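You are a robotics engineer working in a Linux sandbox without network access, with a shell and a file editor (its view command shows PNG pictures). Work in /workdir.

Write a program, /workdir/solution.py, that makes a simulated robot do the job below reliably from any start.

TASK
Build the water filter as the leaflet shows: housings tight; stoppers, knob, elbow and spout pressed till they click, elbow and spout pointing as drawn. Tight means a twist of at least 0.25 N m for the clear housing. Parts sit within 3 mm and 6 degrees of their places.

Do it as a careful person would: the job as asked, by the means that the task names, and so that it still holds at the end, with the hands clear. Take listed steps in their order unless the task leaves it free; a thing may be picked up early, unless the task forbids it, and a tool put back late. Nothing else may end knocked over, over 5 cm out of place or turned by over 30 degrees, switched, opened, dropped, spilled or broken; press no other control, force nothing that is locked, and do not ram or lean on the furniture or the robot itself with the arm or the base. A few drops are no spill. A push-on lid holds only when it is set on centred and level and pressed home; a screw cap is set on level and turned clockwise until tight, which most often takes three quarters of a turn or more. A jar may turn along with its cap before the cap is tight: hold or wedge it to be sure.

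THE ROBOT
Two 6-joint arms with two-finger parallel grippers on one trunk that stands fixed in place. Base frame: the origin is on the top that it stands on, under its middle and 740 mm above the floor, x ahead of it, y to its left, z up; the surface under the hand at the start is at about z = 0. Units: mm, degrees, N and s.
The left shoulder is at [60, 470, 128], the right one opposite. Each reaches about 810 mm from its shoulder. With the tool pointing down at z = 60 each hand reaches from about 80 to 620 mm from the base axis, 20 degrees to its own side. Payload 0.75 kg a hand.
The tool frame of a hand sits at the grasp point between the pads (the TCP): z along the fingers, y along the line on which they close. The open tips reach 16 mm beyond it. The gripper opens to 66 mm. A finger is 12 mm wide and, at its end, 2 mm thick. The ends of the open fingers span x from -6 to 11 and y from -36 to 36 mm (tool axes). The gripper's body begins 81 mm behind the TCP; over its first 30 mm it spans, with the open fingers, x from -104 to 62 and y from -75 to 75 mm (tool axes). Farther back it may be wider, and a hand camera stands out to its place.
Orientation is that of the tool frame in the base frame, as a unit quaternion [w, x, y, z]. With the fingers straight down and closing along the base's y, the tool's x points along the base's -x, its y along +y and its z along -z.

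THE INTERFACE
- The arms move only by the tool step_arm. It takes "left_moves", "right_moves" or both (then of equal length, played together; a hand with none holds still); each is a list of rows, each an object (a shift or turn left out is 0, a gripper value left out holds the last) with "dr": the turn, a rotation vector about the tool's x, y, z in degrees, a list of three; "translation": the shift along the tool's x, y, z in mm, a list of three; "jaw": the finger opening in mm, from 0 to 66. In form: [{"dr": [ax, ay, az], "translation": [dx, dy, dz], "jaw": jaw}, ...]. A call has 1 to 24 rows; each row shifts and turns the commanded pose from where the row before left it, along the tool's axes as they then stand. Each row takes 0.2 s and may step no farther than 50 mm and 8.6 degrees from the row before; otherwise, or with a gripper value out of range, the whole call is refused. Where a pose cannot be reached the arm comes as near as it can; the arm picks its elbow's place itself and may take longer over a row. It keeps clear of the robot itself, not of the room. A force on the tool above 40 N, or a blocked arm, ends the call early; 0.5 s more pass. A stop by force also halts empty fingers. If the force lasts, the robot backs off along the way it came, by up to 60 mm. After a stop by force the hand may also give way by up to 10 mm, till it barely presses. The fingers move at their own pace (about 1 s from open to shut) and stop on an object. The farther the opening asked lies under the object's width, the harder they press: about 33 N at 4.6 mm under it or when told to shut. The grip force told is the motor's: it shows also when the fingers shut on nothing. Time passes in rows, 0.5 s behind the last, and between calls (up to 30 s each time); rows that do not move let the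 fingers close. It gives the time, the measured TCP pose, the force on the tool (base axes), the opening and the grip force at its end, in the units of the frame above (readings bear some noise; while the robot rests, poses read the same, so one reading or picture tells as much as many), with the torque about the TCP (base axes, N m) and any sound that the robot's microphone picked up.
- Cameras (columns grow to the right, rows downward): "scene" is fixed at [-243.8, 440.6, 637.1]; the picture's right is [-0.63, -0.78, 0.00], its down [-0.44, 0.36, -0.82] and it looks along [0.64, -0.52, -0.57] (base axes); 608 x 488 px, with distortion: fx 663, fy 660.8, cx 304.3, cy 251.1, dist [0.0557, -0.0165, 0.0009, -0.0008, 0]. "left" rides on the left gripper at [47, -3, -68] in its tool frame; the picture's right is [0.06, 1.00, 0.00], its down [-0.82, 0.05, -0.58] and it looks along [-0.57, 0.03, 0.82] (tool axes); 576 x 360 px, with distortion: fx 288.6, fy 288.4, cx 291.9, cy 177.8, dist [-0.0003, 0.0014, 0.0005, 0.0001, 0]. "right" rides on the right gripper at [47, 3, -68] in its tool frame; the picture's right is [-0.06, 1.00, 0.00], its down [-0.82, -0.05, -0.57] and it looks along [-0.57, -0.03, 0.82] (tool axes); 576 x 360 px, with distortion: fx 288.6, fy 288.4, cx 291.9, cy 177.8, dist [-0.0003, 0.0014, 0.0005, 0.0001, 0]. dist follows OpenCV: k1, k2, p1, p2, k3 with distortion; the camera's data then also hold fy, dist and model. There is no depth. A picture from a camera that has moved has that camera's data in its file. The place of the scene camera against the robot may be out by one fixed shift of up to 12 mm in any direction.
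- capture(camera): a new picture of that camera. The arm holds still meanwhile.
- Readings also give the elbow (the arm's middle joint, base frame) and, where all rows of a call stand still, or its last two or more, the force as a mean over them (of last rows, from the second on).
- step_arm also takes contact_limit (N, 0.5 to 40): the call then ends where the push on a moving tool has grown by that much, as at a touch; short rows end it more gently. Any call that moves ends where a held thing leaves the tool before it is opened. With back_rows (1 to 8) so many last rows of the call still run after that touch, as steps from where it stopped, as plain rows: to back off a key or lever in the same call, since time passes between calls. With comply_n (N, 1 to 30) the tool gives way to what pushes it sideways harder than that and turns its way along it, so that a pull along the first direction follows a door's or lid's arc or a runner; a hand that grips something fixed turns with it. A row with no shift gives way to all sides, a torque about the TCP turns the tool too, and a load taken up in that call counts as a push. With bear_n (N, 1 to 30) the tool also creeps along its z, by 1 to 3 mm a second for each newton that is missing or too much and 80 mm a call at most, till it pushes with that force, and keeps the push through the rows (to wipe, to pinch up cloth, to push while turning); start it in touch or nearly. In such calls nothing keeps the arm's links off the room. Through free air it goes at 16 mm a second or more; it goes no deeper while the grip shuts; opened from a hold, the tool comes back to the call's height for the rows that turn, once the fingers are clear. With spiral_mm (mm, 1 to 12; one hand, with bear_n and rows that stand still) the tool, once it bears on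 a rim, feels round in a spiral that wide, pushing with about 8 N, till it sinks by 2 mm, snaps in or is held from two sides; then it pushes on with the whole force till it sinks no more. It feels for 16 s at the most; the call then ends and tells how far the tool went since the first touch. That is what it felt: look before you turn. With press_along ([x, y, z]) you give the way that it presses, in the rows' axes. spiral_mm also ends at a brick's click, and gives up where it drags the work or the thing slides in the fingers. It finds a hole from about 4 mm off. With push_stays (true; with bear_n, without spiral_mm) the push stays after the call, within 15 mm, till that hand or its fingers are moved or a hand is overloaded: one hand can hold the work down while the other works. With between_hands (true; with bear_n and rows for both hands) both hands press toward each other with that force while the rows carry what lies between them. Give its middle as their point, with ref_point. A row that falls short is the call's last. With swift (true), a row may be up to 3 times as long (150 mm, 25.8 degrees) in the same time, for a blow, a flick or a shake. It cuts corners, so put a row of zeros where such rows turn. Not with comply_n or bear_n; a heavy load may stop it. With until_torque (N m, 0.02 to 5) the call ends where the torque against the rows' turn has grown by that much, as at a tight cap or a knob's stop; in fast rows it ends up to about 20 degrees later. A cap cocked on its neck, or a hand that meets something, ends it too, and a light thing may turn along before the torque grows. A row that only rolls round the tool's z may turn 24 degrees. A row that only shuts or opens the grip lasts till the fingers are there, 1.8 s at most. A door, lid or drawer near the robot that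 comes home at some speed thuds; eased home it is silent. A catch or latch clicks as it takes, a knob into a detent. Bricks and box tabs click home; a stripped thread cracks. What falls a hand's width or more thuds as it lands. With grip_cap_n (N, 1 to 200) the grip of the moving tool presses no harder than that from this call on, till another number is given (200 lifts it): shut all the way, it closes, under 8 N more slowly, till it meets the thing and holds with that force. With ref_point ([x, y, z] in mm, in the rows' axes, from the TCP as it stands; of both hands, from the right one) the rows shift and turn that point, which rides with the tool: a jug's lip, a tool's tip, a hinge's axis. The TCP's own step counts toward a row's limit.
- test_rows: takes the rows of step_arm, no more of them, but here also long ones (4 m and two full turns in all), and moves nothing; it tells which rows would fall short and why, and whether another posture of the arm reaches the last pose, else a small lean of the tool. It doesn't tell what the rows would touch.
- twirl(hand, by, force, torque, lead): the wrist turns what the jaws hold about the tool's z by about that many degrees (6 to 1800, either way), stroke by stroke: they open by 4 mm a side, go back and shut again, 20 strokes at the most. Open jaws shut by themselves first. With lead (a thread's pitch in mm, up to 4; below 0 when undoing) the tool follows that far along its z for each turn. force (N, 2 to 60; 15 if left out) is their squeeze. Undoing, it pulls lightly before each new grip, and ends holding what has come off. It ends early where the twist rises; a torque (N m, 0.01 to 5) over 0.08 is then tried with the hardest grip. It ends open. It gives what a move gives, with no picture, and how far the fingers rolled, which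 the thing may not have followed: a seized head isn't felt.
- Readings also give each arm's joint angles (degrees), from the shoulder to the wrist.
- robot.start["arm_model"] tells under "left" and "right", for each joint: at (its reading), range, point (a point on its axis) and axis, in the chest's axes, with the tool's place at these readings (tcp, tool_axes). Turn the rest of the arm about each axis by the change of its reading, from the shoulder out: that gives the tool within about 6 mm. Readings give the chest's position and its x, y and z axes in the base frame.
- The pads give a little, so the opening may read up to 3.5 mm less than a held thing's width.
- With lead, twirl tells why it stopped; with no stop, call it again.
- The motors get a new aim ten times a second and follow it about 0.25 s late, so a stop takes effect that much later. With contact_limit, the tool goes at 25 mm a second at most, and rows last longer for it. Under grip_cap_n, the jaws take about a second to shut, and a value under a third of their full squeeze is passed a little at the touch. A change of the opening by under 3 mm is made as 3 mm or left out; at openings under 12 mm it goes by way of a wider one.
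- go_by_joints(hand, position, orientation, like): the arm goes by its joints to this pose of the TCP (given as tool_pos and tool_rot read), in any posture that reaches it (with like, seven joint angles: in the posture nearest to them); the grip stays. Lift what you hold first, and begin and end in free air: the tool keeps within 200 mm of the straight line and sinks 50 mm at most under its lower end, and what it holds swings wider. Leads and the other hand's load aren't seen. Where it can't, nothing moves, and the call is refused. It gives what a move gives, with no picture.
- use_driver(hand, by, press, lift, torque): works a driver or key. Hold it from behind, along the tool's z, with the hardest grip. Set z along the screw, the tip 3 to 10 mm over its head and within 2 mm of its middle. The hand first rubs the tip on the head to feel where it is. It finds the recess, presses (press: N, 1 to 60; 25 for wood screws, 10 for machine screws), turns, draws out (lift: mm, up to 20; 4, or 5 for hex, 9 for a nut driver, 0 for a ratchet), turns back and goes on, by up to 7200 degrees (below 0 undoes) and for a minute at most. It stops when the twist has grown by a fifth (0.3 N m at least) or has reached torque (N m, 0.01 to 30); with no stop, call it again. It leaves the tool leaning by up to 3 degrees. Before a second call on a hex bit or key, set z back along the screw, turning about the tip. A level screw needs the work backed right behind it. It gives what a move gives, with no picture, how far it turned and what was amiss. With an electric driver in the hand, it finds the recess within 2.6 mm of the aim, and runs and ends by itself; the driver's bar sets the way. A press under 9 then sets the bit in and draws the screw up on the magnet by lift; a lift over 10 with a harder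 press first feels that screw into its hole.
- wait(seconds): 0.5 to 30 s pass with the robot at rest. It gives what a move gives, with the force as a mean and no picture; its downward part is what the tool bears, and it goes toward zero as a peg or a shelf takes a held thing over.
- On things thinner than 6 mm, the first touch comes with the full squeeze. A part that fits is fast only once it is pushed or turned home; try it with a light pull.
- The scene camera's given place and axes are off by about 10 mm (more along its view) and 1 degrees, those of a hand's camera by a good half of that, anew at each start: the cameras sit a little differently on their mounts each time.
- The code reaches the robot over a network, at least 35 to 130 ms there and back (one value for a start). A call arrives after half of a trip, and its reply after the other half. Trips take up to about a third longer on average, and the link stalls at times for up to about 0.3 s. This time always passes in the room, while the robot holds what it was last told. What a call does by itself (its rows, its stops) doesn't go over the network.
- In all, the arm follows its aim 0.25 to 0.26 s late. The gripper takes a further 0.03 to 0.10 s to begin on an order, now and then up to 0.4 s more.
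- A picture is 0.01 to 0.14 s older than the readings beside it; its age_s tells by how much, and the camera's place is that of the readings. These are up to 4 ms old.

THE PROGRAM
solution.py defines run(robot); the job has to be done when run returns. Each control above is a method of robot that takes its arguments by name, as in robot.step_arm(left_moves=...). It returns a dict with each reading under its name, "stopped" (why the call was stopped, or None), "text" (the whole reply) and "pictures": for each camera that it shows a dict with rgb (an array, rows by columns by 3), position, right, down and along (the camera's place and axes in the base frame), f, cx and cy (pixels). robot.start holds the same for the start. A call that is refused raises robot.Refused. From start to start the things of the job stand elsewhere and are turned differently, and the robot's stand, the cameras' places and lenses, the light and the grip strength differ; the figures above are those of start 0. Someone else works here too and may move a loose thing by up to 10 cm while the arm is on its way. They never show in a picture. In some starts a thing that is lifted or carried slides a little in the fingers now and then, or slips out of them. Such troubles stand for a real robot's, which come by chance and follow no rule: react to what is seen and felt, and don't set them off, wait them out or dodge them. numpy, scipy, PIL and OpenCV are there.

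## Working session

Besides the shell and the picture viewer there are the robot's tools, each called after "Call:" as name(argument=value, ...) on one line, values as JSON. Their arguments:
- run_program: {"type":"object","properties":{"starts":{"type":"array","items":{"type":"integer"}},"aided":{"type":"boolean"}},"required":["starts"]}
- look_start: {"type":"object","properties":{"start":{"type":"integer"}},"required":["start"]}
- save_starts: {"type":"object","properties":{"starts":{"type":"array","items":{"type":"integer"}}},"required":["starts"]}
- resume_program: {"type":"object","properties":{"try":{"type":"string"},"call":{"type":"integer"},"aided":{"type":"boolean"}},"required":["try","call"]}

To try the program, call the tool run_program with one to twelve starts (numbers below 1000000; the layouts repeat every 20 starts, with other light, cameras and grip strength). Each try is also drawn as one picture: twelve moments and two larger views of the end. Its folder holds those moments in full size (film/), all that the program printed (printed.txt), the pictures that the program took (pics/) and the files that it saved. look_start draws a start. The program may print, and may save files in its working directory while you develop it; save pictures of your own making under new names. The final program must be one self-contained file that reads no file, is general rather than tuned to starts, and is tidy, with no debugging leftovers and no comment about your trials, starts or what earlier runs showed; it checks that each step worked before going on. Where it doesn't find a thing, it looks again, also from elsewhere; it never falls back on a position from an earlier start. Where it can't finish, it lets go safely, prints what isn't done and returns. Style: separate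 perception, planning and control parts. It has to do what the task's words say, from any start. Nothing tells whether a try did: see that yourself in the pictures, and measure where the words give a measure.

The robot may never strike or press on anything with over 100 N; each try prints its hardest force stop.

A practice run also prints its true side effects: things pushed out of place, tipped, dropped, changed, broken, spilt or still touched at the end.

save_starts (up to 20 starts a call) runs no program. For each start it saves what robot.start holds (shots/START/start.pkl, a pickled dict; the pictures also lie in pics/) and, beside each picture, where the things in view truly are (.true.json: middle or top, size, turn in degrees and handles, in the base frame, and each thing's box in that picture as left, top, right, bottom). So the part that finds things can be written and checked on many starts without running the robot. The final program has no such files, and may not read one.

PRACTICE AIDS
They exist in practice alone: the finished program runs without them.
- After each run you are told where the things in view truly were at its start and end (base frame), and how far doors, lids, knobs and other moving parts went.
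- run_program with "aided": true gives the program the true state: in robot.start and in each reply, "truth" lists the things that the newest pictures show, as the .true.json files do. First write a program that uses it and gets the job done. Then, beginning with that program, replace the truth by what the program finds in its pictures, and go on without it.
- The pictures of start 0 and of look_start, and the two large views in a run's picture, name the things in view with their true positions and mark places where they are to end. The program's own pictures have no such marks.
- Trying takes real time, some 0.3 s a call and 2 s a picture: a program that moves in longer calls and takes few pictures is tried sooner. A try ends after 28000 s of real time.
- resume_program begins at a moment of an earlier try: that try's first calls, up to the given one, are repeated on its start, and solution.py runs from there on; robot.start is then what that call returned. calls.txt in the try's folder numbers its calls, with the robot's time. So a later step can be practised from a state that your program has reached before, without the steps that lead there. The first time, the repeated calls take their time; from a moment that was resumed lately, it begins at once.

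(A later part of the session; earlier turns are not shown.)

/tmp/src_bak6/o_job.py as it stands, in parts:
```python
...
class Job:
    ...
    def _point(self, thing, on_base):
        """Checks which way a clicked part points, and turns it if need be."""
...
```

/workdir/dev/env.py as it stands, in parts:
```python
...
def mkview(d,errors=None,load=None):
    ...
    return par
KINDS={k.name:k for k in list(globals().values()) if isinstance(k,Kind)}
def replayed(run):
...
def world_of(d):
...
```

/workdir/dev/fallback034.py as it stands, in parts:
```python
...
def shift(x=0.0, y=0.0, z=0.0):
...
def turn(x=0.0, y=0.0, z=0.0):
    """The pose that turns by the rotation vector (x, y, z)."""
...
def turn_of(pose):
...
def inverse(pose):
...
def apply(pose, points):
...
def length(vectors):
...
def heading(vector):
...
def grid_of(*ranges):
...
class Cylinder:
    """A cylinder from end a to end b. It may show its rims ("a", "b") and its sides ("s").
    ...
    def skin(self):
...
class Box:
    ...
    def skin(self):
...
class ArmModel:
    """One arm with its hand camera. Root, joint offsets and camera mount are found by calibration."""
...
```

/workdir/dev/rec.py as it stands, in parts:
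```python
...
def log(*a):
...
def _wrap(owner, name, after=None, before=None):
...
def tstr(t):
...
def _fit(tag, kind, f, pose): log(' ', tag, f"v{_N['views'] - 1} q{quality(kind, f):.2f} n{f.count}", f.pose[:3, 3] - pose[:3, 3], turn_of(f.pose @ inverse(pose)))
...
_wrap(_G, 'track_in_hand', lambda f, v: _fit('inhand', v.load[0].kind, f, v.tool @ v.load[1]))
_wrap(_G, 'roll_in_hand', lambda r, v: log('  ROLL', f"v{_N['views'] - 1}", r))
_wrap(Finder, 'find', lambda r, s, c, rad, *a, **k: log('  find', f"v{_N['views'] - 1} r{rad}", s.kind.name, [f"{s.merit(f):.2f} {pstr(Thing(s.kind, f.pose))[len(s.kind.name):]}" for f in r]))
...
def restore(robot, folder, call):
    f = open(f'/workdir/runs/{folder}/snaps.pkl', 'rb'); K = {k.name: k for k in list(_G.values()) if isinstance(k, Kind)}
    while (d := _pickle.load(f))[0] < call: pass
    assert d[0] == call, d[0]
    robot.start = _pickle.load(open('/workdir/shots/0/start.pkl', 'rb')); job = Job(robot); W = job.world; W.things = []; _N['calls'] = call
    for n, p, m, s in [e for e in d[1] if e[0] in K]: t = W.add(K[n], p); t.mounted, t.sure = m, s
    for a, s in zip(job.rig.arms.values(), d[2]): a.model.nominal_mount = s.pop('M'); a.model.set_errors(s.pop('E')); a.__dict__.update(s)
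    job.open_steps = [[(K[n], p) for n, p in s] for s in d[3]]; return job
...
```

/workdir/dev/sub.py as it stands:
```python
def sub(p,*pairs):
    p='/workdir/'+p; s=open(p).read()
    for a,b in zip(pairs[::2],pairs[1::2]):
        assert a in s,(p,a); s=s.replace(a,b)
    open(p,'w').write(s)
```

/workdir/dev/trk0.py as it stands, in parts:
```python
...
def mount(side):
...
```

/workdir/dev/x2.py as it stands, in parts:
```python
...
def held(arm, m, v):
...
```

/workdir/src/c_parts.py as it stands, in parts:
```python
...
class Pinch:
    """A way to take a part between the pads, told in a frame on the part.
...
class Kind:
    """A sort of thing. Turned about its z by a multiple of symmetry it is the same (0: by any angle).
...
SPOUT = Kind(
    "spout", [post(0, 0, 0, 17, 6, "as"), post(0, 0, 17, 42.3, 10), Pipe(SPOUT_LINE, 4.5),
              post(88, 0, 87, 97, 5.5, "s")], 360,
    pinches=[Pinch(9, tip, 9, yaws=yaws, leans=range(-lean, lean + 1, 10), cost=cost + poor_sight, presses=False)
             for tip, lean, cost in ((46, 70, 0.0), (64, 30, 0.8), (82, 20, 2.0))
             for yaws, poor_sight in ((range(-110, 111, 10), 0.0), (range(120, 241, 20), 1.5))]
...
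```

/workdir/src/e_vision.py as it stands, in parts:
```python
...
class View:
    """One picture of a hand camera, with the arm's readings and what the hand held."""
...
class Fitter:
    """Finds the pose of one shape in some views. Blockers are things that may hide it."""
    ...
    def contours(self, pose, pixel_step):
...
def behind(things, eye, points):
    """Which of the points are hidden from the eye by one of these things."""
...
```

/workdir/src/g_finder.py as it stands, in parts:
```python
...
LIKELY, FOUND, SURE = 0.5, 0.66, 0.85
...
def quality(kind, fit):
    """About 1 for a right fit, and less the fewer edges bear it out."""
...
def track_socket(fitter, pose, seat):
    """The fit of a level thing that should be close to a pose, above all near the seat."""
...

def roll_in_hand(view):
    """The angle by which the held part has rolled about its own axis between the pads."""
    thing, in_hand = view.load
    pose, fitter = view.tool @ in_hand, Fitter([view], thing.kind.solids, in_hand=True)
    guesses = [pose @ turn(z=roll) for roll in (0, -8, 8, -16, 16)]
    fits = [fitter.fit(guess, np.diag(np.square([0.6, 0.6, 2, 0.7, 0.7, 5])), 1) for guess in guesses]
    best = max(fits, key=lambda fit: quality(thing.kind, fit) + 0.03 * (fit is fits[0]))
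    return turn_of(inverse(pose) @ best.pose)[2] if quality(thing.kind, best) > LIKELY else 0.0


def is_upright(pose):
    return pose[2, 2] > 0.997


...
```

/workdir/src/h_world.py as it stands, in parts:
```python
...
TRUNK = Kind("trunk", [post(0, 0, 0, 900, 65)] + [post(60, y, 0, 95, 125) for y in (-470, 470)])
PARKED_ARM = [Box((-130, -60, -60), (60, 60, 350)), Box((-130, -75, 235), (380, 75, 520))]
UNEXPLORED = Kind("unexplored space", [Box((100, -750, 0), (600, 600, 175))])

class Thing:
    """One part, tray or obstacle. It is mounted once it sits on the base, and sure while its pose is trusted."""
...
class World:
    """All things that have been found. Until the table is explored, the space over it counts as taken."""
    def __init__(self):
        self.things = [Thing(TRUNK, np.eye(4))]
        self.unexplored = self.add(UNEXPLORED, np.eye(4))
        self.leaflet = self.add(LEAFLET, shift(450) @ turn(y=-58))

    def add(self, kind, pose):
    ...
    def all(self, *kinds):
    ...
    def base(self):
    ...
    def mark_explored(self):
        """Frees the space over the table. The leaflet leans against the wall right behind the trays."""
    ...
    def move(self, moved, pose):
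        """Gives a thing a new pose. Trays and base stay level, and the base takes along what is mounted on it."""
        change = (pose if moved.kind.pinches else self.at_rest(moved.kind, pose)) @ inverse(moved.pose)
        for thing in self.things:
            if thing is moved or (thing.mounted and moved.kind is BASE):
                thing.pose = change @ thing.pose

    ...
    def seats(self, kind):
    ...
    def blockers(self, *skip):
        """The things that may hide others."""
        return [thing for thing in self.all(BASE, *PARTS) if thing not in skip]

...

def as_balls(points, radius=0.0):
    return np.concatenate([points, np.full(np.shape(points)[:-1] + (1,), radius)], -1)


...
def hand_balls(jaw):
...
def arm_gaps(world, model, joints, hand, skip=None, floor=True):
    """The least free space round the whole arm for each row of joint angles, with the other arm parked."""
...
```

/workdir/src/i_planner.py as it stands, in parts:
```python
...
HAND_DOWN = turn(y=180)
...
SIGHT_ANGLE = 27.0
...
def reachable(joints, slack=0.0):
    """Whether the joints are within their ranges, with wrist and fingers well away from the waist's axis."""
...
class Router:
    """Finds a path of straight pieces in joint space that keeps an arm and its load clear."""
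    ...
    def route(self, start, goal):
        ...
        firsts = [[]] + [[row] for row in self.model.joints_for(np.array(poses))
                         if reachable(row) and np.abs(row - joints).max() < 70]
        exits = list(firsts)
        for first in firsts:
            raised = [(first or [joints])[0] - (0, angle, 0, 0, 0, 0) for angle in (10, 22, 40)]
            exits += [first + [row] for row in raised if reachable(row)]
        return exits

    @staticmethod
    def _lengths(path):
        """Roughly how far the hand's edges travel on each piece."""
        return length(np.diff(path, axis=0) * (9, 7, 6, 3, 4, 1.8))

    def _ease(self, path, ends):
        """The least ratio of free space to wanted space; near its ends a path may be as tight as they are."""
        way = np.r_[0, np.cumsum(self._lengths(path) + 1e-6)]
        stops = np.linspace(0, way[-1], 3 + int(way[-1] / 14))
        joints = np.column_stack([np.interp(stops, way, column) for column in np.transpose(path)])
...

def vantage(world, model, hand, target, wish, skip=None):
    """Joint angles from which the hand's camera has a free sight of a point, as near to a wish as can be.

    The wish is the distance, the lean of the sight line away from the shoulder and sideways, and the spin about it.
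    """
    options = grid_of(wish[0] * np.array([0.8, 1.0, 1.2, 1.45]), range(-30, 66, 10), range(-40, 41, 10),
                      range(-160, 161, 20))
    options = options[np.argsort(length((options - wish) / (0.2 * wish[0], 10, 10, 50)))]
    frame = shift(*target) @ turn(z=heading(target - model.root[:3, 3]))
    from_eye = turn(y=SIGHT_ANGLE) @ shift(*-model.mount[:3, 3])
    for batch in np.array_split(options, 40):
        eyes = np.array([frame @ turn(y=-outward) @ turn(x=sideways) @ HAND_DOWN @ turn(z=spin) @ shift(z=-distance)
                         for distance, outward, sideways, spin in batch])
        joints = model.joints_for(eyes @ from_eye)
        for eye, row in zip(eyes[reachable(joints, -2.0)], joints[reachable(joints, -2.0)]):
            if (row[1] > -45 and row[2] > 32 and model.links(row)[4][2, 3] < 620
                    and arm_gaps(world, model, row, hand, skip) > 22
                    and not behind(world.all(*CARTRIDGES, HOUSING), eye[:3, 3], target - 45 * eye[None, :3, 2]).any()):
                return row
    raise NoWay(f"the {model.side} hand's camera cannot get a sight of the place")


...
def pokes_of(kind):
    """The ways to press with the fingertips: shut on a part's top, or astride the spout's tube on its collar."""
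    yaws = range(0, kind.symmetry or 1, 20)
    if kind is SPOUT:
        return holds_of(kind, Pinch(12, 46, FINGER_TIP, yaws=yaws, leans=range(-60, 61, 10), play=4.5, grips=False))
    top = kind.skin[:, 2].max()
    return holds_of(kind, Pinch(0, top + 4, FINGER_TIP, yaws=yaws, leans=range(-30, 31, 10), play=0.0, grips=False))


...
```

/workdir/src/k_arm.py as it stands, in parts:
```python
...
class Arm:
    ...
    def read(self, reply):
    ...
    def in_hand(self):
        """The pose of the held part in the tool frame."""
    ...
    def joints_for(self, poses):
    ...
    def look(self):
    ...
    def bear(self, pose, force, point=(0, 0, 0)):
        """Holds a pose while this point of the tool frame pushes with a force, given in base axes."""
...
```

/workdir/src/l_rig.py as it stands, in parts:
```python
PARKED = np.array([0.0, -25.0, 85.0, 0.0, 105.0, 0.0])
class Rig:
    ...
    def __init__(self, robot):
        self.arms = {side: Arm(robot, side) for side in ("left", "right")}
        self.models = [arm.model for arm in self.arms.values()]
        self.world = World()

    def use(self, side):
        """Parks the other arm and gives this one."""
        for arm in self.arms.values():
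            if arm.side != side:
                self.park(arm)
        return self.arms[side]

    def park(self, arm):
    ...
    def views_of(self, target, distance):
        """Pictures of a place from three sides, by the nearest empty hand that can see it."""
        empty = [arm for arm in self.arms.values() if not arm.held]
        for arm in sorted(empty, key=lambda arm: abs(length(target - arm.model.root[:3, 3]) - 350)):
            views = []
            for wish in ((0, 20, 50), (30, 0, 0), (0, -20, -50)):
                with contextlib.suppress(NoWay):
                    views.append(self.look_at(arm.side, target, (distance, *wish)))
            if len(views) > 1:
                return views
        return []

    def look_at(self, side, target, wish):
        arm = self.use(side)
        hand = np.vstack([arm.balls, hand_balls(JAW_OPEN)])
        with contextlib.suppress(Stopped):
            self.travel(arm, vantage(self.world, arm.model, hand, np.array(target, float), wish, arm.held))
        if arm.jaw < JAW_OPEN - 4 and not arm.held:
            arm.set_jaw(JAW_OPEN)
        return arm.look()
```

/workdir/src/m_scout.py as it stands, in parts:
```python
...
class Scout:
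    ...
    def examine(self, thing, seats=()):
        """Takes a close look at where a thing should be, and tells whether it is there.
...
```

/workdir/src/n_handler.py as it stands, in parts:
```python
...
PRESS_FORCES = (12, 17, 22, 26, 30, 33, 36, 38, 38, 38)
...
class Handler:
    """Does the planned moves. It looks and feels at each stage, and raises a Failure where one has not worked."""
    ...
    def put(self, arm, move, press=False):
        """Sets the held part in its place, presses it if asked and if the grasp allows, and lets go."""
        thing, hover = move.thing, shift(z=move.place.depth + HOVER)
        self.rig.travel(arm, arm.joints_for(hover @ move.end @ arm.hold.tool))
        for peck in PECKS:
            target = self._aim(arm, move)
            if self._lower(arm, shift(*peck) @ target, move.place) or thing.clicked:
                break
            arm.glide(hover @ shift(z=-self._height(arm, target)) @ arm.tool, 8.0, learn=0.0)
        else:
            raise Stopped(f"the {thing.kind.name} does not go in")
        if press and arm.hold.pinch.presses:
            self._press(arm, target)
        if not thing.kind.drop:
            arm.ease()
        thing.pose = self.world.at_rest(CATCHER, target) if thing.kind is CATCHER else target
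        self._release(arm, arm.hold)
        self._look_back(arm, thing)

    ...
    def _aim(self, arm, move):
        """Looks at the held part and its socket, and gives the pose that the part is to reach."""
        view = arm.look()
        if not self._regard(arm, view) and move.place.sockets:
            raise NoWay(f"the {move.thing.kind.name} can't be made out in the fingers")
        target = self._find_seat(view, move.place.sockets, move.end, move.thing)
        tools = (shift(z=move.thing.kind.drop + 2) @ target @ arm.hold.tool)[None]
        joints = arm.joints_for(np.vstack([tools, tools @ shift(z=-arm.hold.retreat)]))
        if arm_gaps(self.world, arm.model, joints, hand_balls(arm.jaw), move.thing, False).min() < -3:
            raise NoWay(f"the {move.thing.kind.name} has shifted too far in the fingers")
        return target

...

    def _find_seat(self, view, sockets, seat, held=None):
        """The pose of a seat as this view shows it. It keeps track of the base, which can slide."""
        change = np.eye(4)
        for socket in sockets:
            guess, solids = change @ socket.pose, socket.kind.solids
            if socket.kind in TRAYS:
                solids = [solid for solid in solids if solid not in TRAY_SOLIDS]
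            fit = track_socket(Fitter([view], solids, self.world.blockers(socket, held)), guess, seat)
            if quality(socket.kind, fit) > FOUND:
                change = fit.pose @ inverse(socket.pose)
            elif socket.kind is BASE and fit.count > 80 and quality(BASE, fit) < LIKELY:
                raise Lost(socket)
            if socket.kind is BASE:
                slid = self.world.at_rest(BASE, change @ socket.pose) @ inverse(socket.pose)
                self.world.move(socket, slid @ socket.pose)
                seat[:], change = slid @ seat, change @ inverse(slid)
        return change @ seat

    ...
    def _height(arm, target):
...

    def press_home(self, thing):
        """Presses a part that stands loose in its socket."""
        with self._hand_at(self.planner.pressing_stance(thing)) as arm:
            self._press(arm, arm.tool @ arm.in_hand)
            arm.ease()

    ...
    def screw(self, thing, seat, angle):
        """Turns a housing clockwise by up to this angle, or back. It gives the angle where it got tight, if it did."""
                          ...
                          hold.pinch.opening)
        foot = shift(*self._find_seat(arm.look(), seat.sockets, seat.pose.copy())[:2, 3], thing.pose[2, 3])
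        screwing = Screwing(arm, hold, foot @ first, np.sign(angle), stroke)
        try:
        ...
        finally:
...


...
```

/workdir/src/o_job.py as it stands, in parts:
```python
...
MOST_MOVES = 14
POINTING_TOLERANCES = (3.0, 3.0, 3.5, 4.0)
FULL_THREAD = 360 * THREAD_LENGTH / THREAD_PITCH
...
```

```bash
cd /workdir && python3 - <<'E'
exec(open('/workdir/dev/sub.py').read())
sub('src/h_world.py','''UNEXPLORED = Kind(''','''HAND_SOLIDS = [Box((-6, -9, -10), (12, 9, 16)), Box((-20, -24, -40), (18, 24, -10)), Box((-26, -38, -73), (26, 38, -40)),
               Box((-18, -75, -98), (18, 75, -73)), Box((18, -18, -98), (64, 18, -68)),
               Box((-108, -26, -136), (30, 26, -95))]
UNEXPLORED = Kind(''',
'''        self.things = [Thing(TRUNK, np.eye(4))]
''','''        self.things, self.still_arms = [Thing(TRUNK, np.eye(4))], []
''',
'''        return [thing for thing in self.all(BASE, *PARTS) if thing not in skip]''',
'''        return [thing for thing in self.all(BASE, *PARTS) + self.still_arms if thing not in skip]''',
'''        for thing in self.things:
            if thing is skip:''','''        for thing in self.things + self.still_arms:
            if thing is skip:''',
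'''def as_balls(points''','''def arm_as_thing(model, joints):
    """An arm that holds still, as a thing in the way and in the sight of the other one."""
    links = model.links(joints)
    line = [apply(inverse(links[5]), links[number][:3, 3]) for number in (1, 2, 4)] + [(0, 0, -136)]
    return Thing(Kind("arm", HAND_SOLIDS + [Cylinder(a, b, 55) for a, b in zip(line, line[1:])]), links[5])


def as_balls(points''')
sub('src/i_planner.py','''            if (row[1] > -45 and row[2] > 32 and model.links(row)[4][2, 3] < 620
                    and arm_gaps(world, model, row, hand, skip) > 22
                    and not behind(world.all(*CARTRIDGES, HOUSING), eye[:3, 3], target - 45 * eye[None, :3, 2]).any()):
''','''            if (row[1] > -45 and row[2] > 32 and model.links(row)[4][2, 3] < 620
                    and not behind(world.all(*CARTRIDGES, HOUSING), eye[:3, 3], target - 45 * eye[None, :3, 2]).any()
                    and not behind(world.still_arms, eye[:3, 3], target[None]).any()
                    and arm_gaps(world, model, row, hand, skip) > 22):
''')
sub('src/l_rig.py','''        self.world = World()
''','''        self.world = World()
        self.still = None
''','''            if arm.side != side:
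                self.park(arm)
        return self.arms[side]
''','''            if arm.side != side and arm is not self.still:
                self.park(arm)
        return self.arms[side]

    @contextlib.contextmanager
    def holding_still(self, arm):
        """Lets the other arm move round this one, and parks it afterwards."""
        self.still, self.world.still_arms = arm, [arm_as_thing(arm.model, arm.joints)]
        try:
            yield
            self.use(arm.side)
        finally:
            self.still, self.world.still_arms = None, []
''')
E
cat > /tmp/t3.py <<'E'
exec(open('/workdir/dev/env.py').read())
for r,D in pickle.load(open('/tmp/sp.pkl','rb')):
    d=D[3]; W=world_of(d); W.mark_explored(); v=mkview(d); A=v.model
    B=ArmModel('left' if d['side']=='right' else 'right',_ST)
    seat=W.seats(SPOUT)[0]; th=W.add(SPOUT,seat); jA=A.joints_for(seat@inverse(d['load'][1]))
    W.still_arms=[arm_as_thing(A,jA)]; out=[]; t=time.time(); last=PARKED; info=np.zeros((6,6))
    for wish in ((0, 20, 50), (30, 0, 0), (0, -20, -50)):
        try:
            j=vantage(W,B,hand_balls(66),apply(seat,eval(sys.argv[1])),(240,*wish)); Router(W,B,hand_balls(66)).route(last,j); last=j
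            u=View(dict(d['pic'],rgb=cv2.imdecode(d['pic']['rgb'],1)),B,j,66,None)
            c=Fitter([u],SPOUT.solids,W.blockers(th)).contours(seat,3.0)
            out.append((len(c[0].pixels) if c else 0, np.round(apply(inverse(seat),u.pose[:3,3])).astype(int).tolist()))
            if c: info+=c[0].slope.T@c[0].slope/40
        except NoWay as e: out.append(str(e)[:25])
    try: Router(W,B,hand_balls(66)).route(last,PARKED)
    except NoWay: out.append('NOPARK')
    print(r[9:],d['side'],out,'sd',np.round(np.sqrt(np.linalg.inv(info+np.diag(1/np.square([2,2,2,1,1,8])))[5,5]),2),f'{time.time()-t:.0f}s')
E
python3 /tmp/t3.py "(42,0,76)"
```

```text
Traceback (most recent call last):
  File "/tmp/t3.py", line 3, in <module>
    d=D[3]; W=world_of(d); W.mark_explored(); v=mkview(d); A=v.model
              ~~~~~~~~^^^
  File "<string>", line 64, in world_of
KeyError: 'white cartridge'
```

```bash
cd /workdir && sed -i 's/for k in list(globals().values()) if isinstance(k,Kind)/for k in list(globals().values())+CARTRIDGES if isinstance(k,Kind)/' dev/env.py && sed -i 's/for k in list(_G.values()) if isinstance(k, Kind)/for k in list(_G.values()) + CARTRIDGES if isinstance(k, Kind)/' dev/rec.py && python3 /tmp/t3.py "(42,0,76)"
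```

```text
80 left [(131, [132, 12, 298]), (162, [108, -100, 284]), (79, [10, -131, 330])] sd 0.72 0s
84 right [(146, [107, 107, 281]), (181, [161, 98, 260]), (107, [124, -39, 298])] sd 0.77 0s
87 right [(94, [89, 136, 325]), (169, [92, 146, 260]), (121, [120, -27, 302])] sd 0.88 0s
88 right [(67, [-3, -185, 292]), (113, [-74, -152, 221]), (104, [-154, 72, 194])] sd 1.43 1s
90 right [(75, [68, 43, 360]), (117, [-53, 116, 322]), (195, [85, 70, 302])] sd 0.74 0s
94 right [(69, [-64, -169, 283]), (69, [-64, -169, 283]), (69, [-64, -169, 283])] sd 4.17 1s
97 right [(86, [117, -52, 298]), (121, [114, -136, 260]), (7, [-65, -106, 322])] sd 1.22 0s
99 right [(48, [39, 119, 403]), (94, [89, 143, 322]), (137, [123, 41, 298])] sd 1.0 1s
121 right [(44, [43, 85, 414]), (114, [46, 113, 288]), (174, [127, 84, 284])] sd 1.02 1s
122 right [(176, [170, -55, 271]), (193, [121, -133, 260]), (111, [71, -147, 322])] sd 0.86 0s
123 right [(35, [18, 107, 343]), (102, [-10, 141, 322]), (118, [105, 53, 302])] sd 1.04 1s
125 right [(159, [114, -56, 298]), (172, [106, -140, 260]), (93, [83, -90, 347])] sd 0.94 0s
126 right [(132, [133, -4, 298]), (166, [102, -142, 260]), (40, [-58, -135, 310])] sd 0.77 0s
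129 right [(85, [104, 90, 343]), (172, [102, 146, 257]), (142, [128, 29, 298])] sd 0.84 0s
131 right [(160, [129, -28, 298]), (217, [58, -119, 284]), (80, [-43, -105, 330])] sd 0.66 0s
132 right [(70, [40, 109, 343]), (85, [19, 149, 322]), (112, [114, 39, 302])] sd 1.0 1s
```

```bash
cd /workdir && sed -i 's/\[2,2,2,1,1,8\]/[1,1,2.5,1,1,8]/' /tmp/t3.py && python3 /tmp/t3.py "(75,0,130)"; python3 /tmp/t3.py "(55,0,120)" | awk '{printf "%s ",$(NF-1)}'; echo;  python3 /tmp/t3.py "(42,0,76)" | awk '{printf "%s ",$(NF-1)}'
```

```text
80 left [(113, [146, 41, 356]), (112, [135, -104, 338]), (21, [59, -56, 363])] sd 0.98 0s
84 right [(87, [137, 54, 356]), (130, [191, 102, 314]), (127, [142, -29, 308])] sd 0.75 1s
87 right [(51, [89, 48, 414]), (105, [108, 115, 338]), (88, [165, 15, 352])] sd 1.06 0s
88 right [(77, [-4, -148, 364]), (77, [-4, -148, 364]), (77, [-4, -148, 364])] sd 1.74 1s
90 right [(26, [8, -19, 409]), (11, [-30, 59, 338]), (126, [81, 91, 352])] sd 1.24 0s
94 right [(86, [-58, -202, 381]), (86, [-58, -202, 381]), (86, [-58, -202, 381])] sd 1.86 1s
97 right [(80, [130, -19, 363]), (101, [141, -140, 314]), (30, [55, -55, 363])] sd 1.16 0s
99 right [(46, [71, 50, 414]), (91, [65, 120, 338]), (107, [154, 46, 352])] sd 1.08 0s
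121 right [(50, [73, 70, 409]), (67, [-25, 161, 347]), (82, [102, 87, 352])] sd 1.28 0s
122 right [(131, [201, -60, 325]), (143, [184, -114, 311]), (113, [56, -138, 325])] sd 1.0 0s
123 right [(10, [38, -34, 414]), (65, [25, 115, 335]), (97, [135, 56, 356])] sd 1.3 0s
125 right [(122, [148, -4, 308]), (150, [133, -143, 314]), (50, [28, -102, 342])] sd 0.8 0s
126 right [(108, [128, -24, 363]), (150, [128, -145, 314]), (37, [11, -65, 352])] sd 1.0 0s
129 right [(57, [82, 98, 401]), (93, [86, 154, 314]), (140, [143, 26, 308])] sd 0.91 0s
131 right [(152, [143, -26, 308]), (170, [84, -120, 338]), (33, [-4, -45, 352])] sd 0.75 0s
132 right [(32, [49, 43, 414]), (49, [0, 123, 379]), (89, [145, 43, 356])] sd 1.22 0s
0.91 0.89 0.99 2.43 0.85 1.87 1.12 0.82 1.18 0.97 1.14 1.09 0.73 0.86 0.85 1.29 
0.72 0.76 0.87 1.42 0.74 4.18 1.22 0.98 1.0 0.86 1.04 0.94 0.77 0.83 0.66 0.96 
```

```bash
cd /workdir && python3 - <<'E'
exec(open('/workdir/dev/sub.py').read())
sub('src/i_planner.py','''def vantage(world, model, hand, target, wish, skip=None):
    """Joint angles from which the hand's camera has a free sight of a point, as near to a wish as can be.
''','''def vantage(world, model, hand, points, wish, skip=None):
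    """Joint angles from which the hand's camera has a free sight of some points, as near to a wish as can be.
''','''    options = grid_of(wish[0] * np.array([0.8, 1.0, 1.2, 1.45]), range(-30, 66, 10), range(-40, 41, 10),
                      range(-160, 161, 20))
    options = options[np.argsort(length((options - wish) / (0.2 * wish[0], 10, 10, 50)))]
    frame = shift(*target) @ turn(z=heading(target - model.root[:3, 3]))
    from_eye = turn(y=SIGHT_ANGLE) @ shift(*-model.mount[:3, 3])
    for batch in np.array_split(options, 40):
        eyes = np.array([frame @ turn(y=-outward) @ turn(x=sideways) @ HAND_DOWN @ turn(z=spin) @ shift(z=-distance)
                         for distance, outward, sideways, spin in batch])
        joints = model.joints_for(eyes @ from_eye)
        for eye, row in zip(eyes[reachable(joints, -2.0)], joints[reachable(joints, -2.0)]):
            if (row[1] > -45 and row[2] > 32 and model.links(row)[4][2, 3] < 620
                    and not behind(world.all(*CARTRIDGES, HOUSING), eye[:3, 3], target - 45 * eye[None, :3, 2]).any()
                    and not behind(world.still_arms, eye[:3, 3], target[None]).any()
                    and arm_gaps(world, model, row, hand, skip) > 22):
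                return row
''','''    target, spins = points.mean(0), np.arange(-160, 161, 20)
    frame = shift(*target) @ turn(z=heading(target - model.root[:3, 3]))
    places = grid_of(wish[0] * np.array([0.8, 1.0, 1.2, 1.45]), range(-30, 66, 10), range(-40, 41, 10))
    eyes = np.array([frame @ turn(y=-outward) @ turn(x=sideways) @ HAND_DOWN @ shift(z=-distance)
                     for distance, outward, sideways in places])
    hidden = np.array([behind(world.still_arms, eye[:3, 3], points).mean() for eye in eyes])
    misses = np.hypot(length((places - wish[:3]) / (0.2 * wish[0], 10, 10))[:, None], (spins - wish[3]) / 50)
    eyes = (eyes[:, None] @ np.array([turn(z=spin) for spin in spins])).reshape(-1, 4, 4)
    eyes = eyes[np.argsort(misses + 20 * hidden[:, None], axis=None)]
    joints = model.joints_for(eyes @ turn(y=SIGHT_ANGLE) @ shift(*-model.mount[:3, 3]))
    for eye, row in zip(eyes[reachable(joints, -2.0)], joints[reachable(joints, -2.0)]):
        if (row[1] > -45 and row[2] > 32 and model.links(row)[4][2, 3] < 620
                and not behind(world.all(*CARTRIDGES, HOUSING), eye[:3, 3], target - 45 * eye[None, :3, 2]).any()
                and arm_gaps(world, model, row, hand, skip) > 22):
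            return row
''')
sub('src/l_rig.py','''        """Pictures of a place from three sides, by the nearest empty hand that can see it."""''',
'''        """Pictures of one or more points from three sides, by the nearest empty hand that can see them."""''',
'''abs(length(target - arm.model.root[:3, 3]) - 350)''','''abs(length(target - arm.model.root[:3, 3]).mean() - 350)''',
'''np.array(target, float), wish''','''np.atleast_2d(target), wish''')
E
python3 /tmp/t3.py "np.array(SPOUT_LINE[12::4])"
```

```text
80 left [(134, [160, 36, 327]), (150, [158, -104, 304]), (105, [13, -178, 282])] sd 0.79 0s
84 right [(95, [75, 135, 318]), (142, [159, 98, 306]), (102, [179, 8, 318])] sd 0.89 0s
87 right [(76, [87, 136, 372]), (102, [90, 146, 306]), (118, [142, 46, 335])] sd 1.1 0s
88 right [(70, [58, -199, 330]), (70, [58, -199, 330]), (70, [58, -199, 330])] sd 2.35 0s
90 right [(185, [101, 40, 300]), (164, [-14, 129, 318]), (177, [102, 102, 330])] sd 0.68 0s
94 right [(82, [-10, -225, 384]), (82, [-10, -225, 384]), (82, [-10, -225, 384])] sd 2.16 0s
97 right [(113, [179, -6, 318]), (142, [173, -161, 241]), (112, [162, 25, 327])] sd 0.71 0s
99 right [(95, [79, 119, 327]), (99, [37, 154, 306]), (125, [159, 38, 327])] sd 0.95 0s
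121 right [(102, [100, 110, 327]), (124, [31, 179, 282]), (102, [100, 110, 327])] sd 1.24 0s
122 right [(139, [136, -80, 327]), (157, [119, -132, 306]), (157, [119, -132, 306])] sd 1.19 0s
123 right [(185, [77, 105, 279]), (150, [10, 164, 295]), (195, [135, 79, 270])] sd 0.84 0s
125 right [(132, [147, -35, 335]), (164, [141, -120, 304]), (145, [127, -90, 327])] sd 0.96 0s
126 right [(132, [112, -3, 300]), (166, [137, -123, 304]), (150, [124, -92, 327])] sd 0.7 0s
129 right [(102, [96, 112, 327]), (95, [59, 153, 306]), (100, [131, 66, 335])] sd 1.14 0s
131 right [(134, [132, -65, 335]), (155, [61, -153, 306]), (120, [92, -74, 345])] sd 0.89 0s
132 right [(126, [112, 119, 318]), (92, [44, 167, 295]), (126, [112, 119, 318])] sd 1.29 0s
```

```bash
cd /workdir && for p in "np.array(SPOUT_LINE[::4])" "np.array(on_axis(20,30,40,40)+SPOUT_LINE[20::4])" "SPOUT.skin[::len(SPOUT.skin)//25]" "np.array(on_axis(20,25,30,35,40,40)+SPOUT_LINE[::5])"; do python3 /tmp/t3.py "$p" | awk '{printf "%s ",$(NF-1)}'; echo; done; python3 /tmp/t3.py "SPOUT.skin[::len(SPOUT.skin)//25]"; python3 -c "
exec(open('/workdir/dev/env.py').read()); print(len(SPOUT.skin), SPOUT.skin.mean(0))"
```

```text
0.69 0.84 1.01 2.63 0.76 2.05 0.74 0.97 1.2 1.07 0.98 0.92 0.82 0.97 0.75 1.03 
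0.73 0.73 0.81 2.65 0.45 2.05 0.88 1.04 1.38 1.01 1.02 0.86 0.84 0.92 0.64 1.0 
0.58 0.63 0.57 1.39 0.61 2.34 0.72 0.66 0.97 0.78 0.76 0.73 0.59 0.7 0.54 0.91 
0.81 0.81 0.72 2.83 0.38 1.97 0.8 1.04 1.21 0.79 0.92 1.32 0.73 1.01 0.65 0.94 
80 left [(162, [167, 9, 255]), (219, [115, -127, 244]), (144, [-21, -184, 276])] sd 0.58 0s
84 right [(191, [172, 62, 241]), (191, [172, 62, 241]), (144, [215, -35, 276])] sd 0.63 0s
87 right [(210, [155, 108, 233]), (210, [155, 108, 233]), (156, [153, -8, 265])] sd 0.57 0s
88 right [(81, [18, -202, 343]), (113, [-86, -154, 205]), (81, [18, -202, 343])] sd 1.39 0s
90 right [(270, [91, 102, 268]), (216, [-51, 147, 233]), (265, [91, 102, 268])] sd 0.61 0s
94 right [(99, [-72, -192, 164]), (99, [-72, -192, 164]), (75, [-72, -192, 164])] sd 2.34 0s
97 right [(163, [193, 20, 233]), (127, [117, -160, 214]), (67, [80, -178, 212])] sd 0.72 1s
99 right [(130, [28, 185, 281]), (130, [28, 185, 281]), (158, [147, 0, 268])] sd 0.66 0s
121 right [(205, [139, 106, 244]), (121, [-21, 194, 267]), (205, [139, 106, 244])] sd 0.97 0s
122 right [(154, [182, -63, 294]), (167, [124, -156, 214]), (179, [-20, -151, 240])] sd 0.78 0s
123 right [(203, [121, 75, 268]), (204, [22, 139, 255]), (203, [121, 75, 268])] sd 0.76 0s
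125 right [(205, [150, -66, 255]), (158, [95, -139, 244]), (189, [-71, -150, 219])] sd 0.73 0s
126 right [(146, [118, -2, 282]), (130, [103, -168, 214]), (192, [-76, -147, 219])] sd 0.59 1s
129 right [(138, [109, 208, 242]), (138, [109, 208, 242]), (165, [151, 18, 265])] sd 0.7 0s
131 right [(250, [126, -98, 255]), (149, [52, -152, 244]), (191, [-80, -89, 255])] sd 0.54 0s
132 right [(147, [100, 176, 276]), (124, [-10, 185, 277]), (197, [165, 69, 244])] sd 0.91 0s
67 [27.25 -0.   60.26]
```

```bash
cd /workdir && python3 - <<'E'
exec(open('/workdir/dev/sub.py').read())
sub('src/i_planner.py','misses + 20 * hidden','misses + 14 * hidden')
s=open('/workdir/src/g_finder.py').read()
old=s[s.index('def roll_in_hand'):s.index('def is_upright')]
sub('src/g_finder.py',old,'''def track_roll(fitter, kind, pose):
    """The fit of a part that should be at a pose, but may have rolled about its own axis."""
    guesses = [pose @ turn(z=roll) for roll in (0, -5, 5, -11, 11, -18, 18)]
    fits = [fitter.fit(guess, np.diag(np.square([0.8, 0.8, 2, 0.8, 0.8, 4])), 1) for guess in guesses]
    return max(fits, key=lambda fit: quality(kind, fit) + 0.03 * (fit is fits[0]))


''')
s=open('/workdir/src/n_handler.py').read()
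old=s[s.index('    @staticmethod\n    def _press'):s.index('    def press_home')]
sub('src/n_handler.py',old,'''    def _point(self, arm, move, target):
        """Turns the held part in its socket until it points the way of the target, and tells whether it does."""
        for tolerance in (1.2, 1.5, 2.0, 2.0):
            roll = self._roll(arm, move, target)
            if roll is None or abs(roll) < tolerance or arm.held.clicked:
                return roll is not None
            arm.hold.tool = turn(z=-roll) @ arm.hold.tool
            arm.bear(shift(z=self._height(arm, target)) @ target @ arm.hold.tool, -3 * UP, arm.in_hand[:3, 3])
        return False

    def _roll(self, arm, move, target):
        """How far the held part points off, if that can be seen. Only the other hand can see the spout's arch."""
        thing, off = arm.held, inverse(target) @ arm.tool @ arm.in_hand
        if thing.kind is SPOUT:
            with self.rig.holding_still(arm):
                views = self.rig.views_of(apply(target, SPOUT.skin), 230)
                target = self._find_seat(views, move.place.sockets, move.end, thing)
                fitter = Fitter(views, SPOUT.solids, self.world.blockers(thing))
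        else:
            fitter = Fitter([arm.look()], thing.kind.solids, in_hand=True)
        fit = track_roll(fitter, thing.kind, target @ off)
        return turn_of(inverse(target) @ fit.pose)[2] if quality(thing.kind, fit) > FOUND else None

    @staticmethod
    def _press(arm, tool):
        """Pushes straight down the part's axis, harder and harder, until there is a click."""
        foot = arm.in_hand[:3, 3]
        start = apply(arm.tool, foot)
        for force in PRESS_FORCES:
            sunk = start[2] - apply(arm.tool, foot)[2]
            if arm.work.clicked or sunk > 18 or length(arm.force) > 34:
                break
            with contextlib.suppress(Stopped):
                arm.bear(shift(*(start - sunk * UP - apply(tool, foot))) @ tool, -force * UP, foot)

''','''        if press and arm.hold.pinch.presses:
            self._press(arm, target)''','''        if press and arm.hold.pinch.presses and (not thing.kind.symmetry or self._point(arm, move, target)):
            self._press(arm, target @ arm.hold.tool)''',
'self._press(arm, arm.tool @ arm.in_hand)','self._press(arm, arm.tool)',
'self._find_seat(view, move.place','self._find_seat([view], move.place',
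'''    def _find_seat(self, view, sockets, seat, held=None):
        """The pose of a seat as this view shows it.''','''    def _find_seat(self, views, sockets, seat, held=None):
        """The pose of a seat as these views show it.''',
'track_socket(Fitter([view], solids,','track_socket(Fitter(views, solids,',
'self._find_seat(arm.look(), seat','self._find_seat([arm.look()], seat')
sub('src/c_parts.py','cost=cost + poor_sight, presses=False)','cost=cost + poor_sight, presses=tip < 50)')
sub('src/i_planner.py','Pinch(12, 46, FINGER_TIP, yaws=yaws, leans=range(-60, 61, 10), play=4.5,','Pinch(14, 46, FINGER_TIP, yaws=yaws, leans=range(-60, 61, 10), play=3.5,')
sub('src/o_job.py','(3.0, 3.0, 3.5, 4.0)','(2.0, 2.5, 3.0, 4.0)')
sub('dev/rec.py','''_wrap(_G, 'roll_in_hand', lambda r, v: log('  ROLL', f"v{_N['views'] - 1}", r))''','''_wrap(_G, 'track_roll', lambda f, fitter, kind, pose: _fit('rollfit', kind, f, pose))
_wrap(Handler, '_roll', lambda r, s, arm, m, t: log('  ROLL', r, tstr(Thing(arm.held.kind, t)), tstr(s.world.base)))''')
E
cat dev/exp_late.py; python3 /tmp/t3.py "SPOUT.skin" | awk '{printf "%s ",$(NF-1)}'; grep -h "MOVE spout" runs/04[02]*/log.txt | cut -c1-120
```

```text
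_build = Job.build
def _late(job):
    for kind, seat in job.open_steps[3]: job.world.add(kind, job.world.base.pose @ seat @ shift(z=-9)).mounted = True
    del job.open_steps[:4]
    _build(job)
Job.build = _late
0.6 0.72 0.67 1.15 0.58 1.09 0.69 0.66 0.97 0.78 0.67 0.64 0.64 0.68 0.48 0.91 [795] MOVE spout [ 406.9 -496.7   78.4] y-91 t4 right w9 lean20 cost11.0 -> [365.9 -10.6  34.3] d16.0,16.0 1261s
[842] MOVE spout [382.5 -54.  108.9] y111 t4 left w9 lean20 cost6.8 -> [366.7 -10.1  34.3] d16.0,16.0 1330s
[760] MOVE spout [ 356.9 -494.4   79.1] y-90 t3 right w9 lean10 cost6.4 -> [ 183.8 -212.1   34.3] d16.0,16.0 1204s
[745] MOVE spout [ 359.2 -443.7   78.2] y-90 t4 right w9 lean10 cost6.3 -> [ 158.6 -112.3   34.3] d16.0,16.0 1206s
[722] MOVE spout [ 408.4 -449.2   78.7] y-91 t4 right w9 lean-20 cost12.1 -> [358.   27.3  34.3] d16.0,16.0 1151s
[900] MOVE spout [ 409.4 -394.8   78.3] y-90 t3 right w9 lean30 cost9.1 -> [262.6  49.9  34.3] d16.0,16.0 1450s
[761] MOVE spout [ 415.7 -544.5   79.2] y-90 t3 right w9 lean0 cost8.6 -> [390.5 -76.8  34.3] d16.0,16.0 1233s
[749] MOVE spout [ 359.5 -395.1   79.1] y-90 t2 right w9 lean10 cost6.7 -> [387.6 -55.5  34.3] d16.0,16.0 1214s
[732] MOVE spout [ 374.9 -504.9   78.6] y-90 t3 right w9 lean10 cost6.3 -> [174.9 -69.2  34.3] d16.0,16.0 1232s
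[763] MOVE spout [ 364.3 -491.    77.8] y-90 t3 right w9 lean10 cost6.4 -> [186.9 -19.9  34.3] d16.0,16.0 1230s
[786] MOVE spout [ 412.5 -443.6   78.7] y-90 t4 right w9 lean20 cost6.8 -> [ 498.5 -145.8   34.3] d16.0,16.0 1248s
[818] MOVE spout [ 408.9 -392.7   77.8] y-90 t4 right w9 lean20 cost7.7 -> [245.8  59.   34.3] d16.0,16.0 1348s
[693] MOVE spout [ 414.7 -444.1   79.5] y-90 t3 right w9 lean20 cost6.7 -> [ 431.2 -100.    34.3] d16.0,16.0 1132s
[761] MOVE spout [ 354.5 -394.5   78.6] y-90 t2 right w9 lean20 cost6.8 -> [397.6 -57.4  34.3] d16.0,16.0 1207s
[802] MOVE spout [ 401.2 -490.6   78.7] y-89 t3 right w9 lean10 cost6.3 -> [ 199.5 -172.7   34.3] d16.0,16.0 1277s
[721] MOVE spout [ 360.6 -398.    79.7] y-90 t3 right w9 lean30 cost8.2 -> [414.1  15.8  34.3] d16.0,16.0 1097s
[728] MOVE spout [ 355.9 -444.9   78.7] y-90 t3 right w9 lean10 cost6.5 -> [179.1   9.7  34.3] d16.0,16.0 1145s
```

```bash
cd /workdir && python3 - <<'E'
exec(open('/workdir/dev/sub.py').read())
sub('src/l_rig.py','''[arm_as_thing(arm.model, arm.joints)]
''','''[arm_as_thing(arm.model, arm.joints)]
        for other in self.arms.values():
            other.work = arm.work
''')
E
cat > dev/exp_spout.py <<'E'
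_build = Job.build
def _late(job):
    W = job.world
    for kind, seat in job.open_steps[3]: W.add(kind, W.base.pose @ seat @ shift(z=-9)).mounted = True
    del job.open_steps[:5]
    _build(job); job.scout.examine(W.base)
Job.build = _late
_take = Handler.take; _RNG = np.random.default_rng()
def _askew_take(self, move):
    arm = _take(self, move); a = _RNG.choice([-7, 0, 7]); arm.hold.tool = turn(z=a) @ arm.hold.tool; log('ASKEW', a); return arm
Handler.take = _askew_take
E
cp dev/exp_spout.py dev/exp.py
```

```text
(no output)
```

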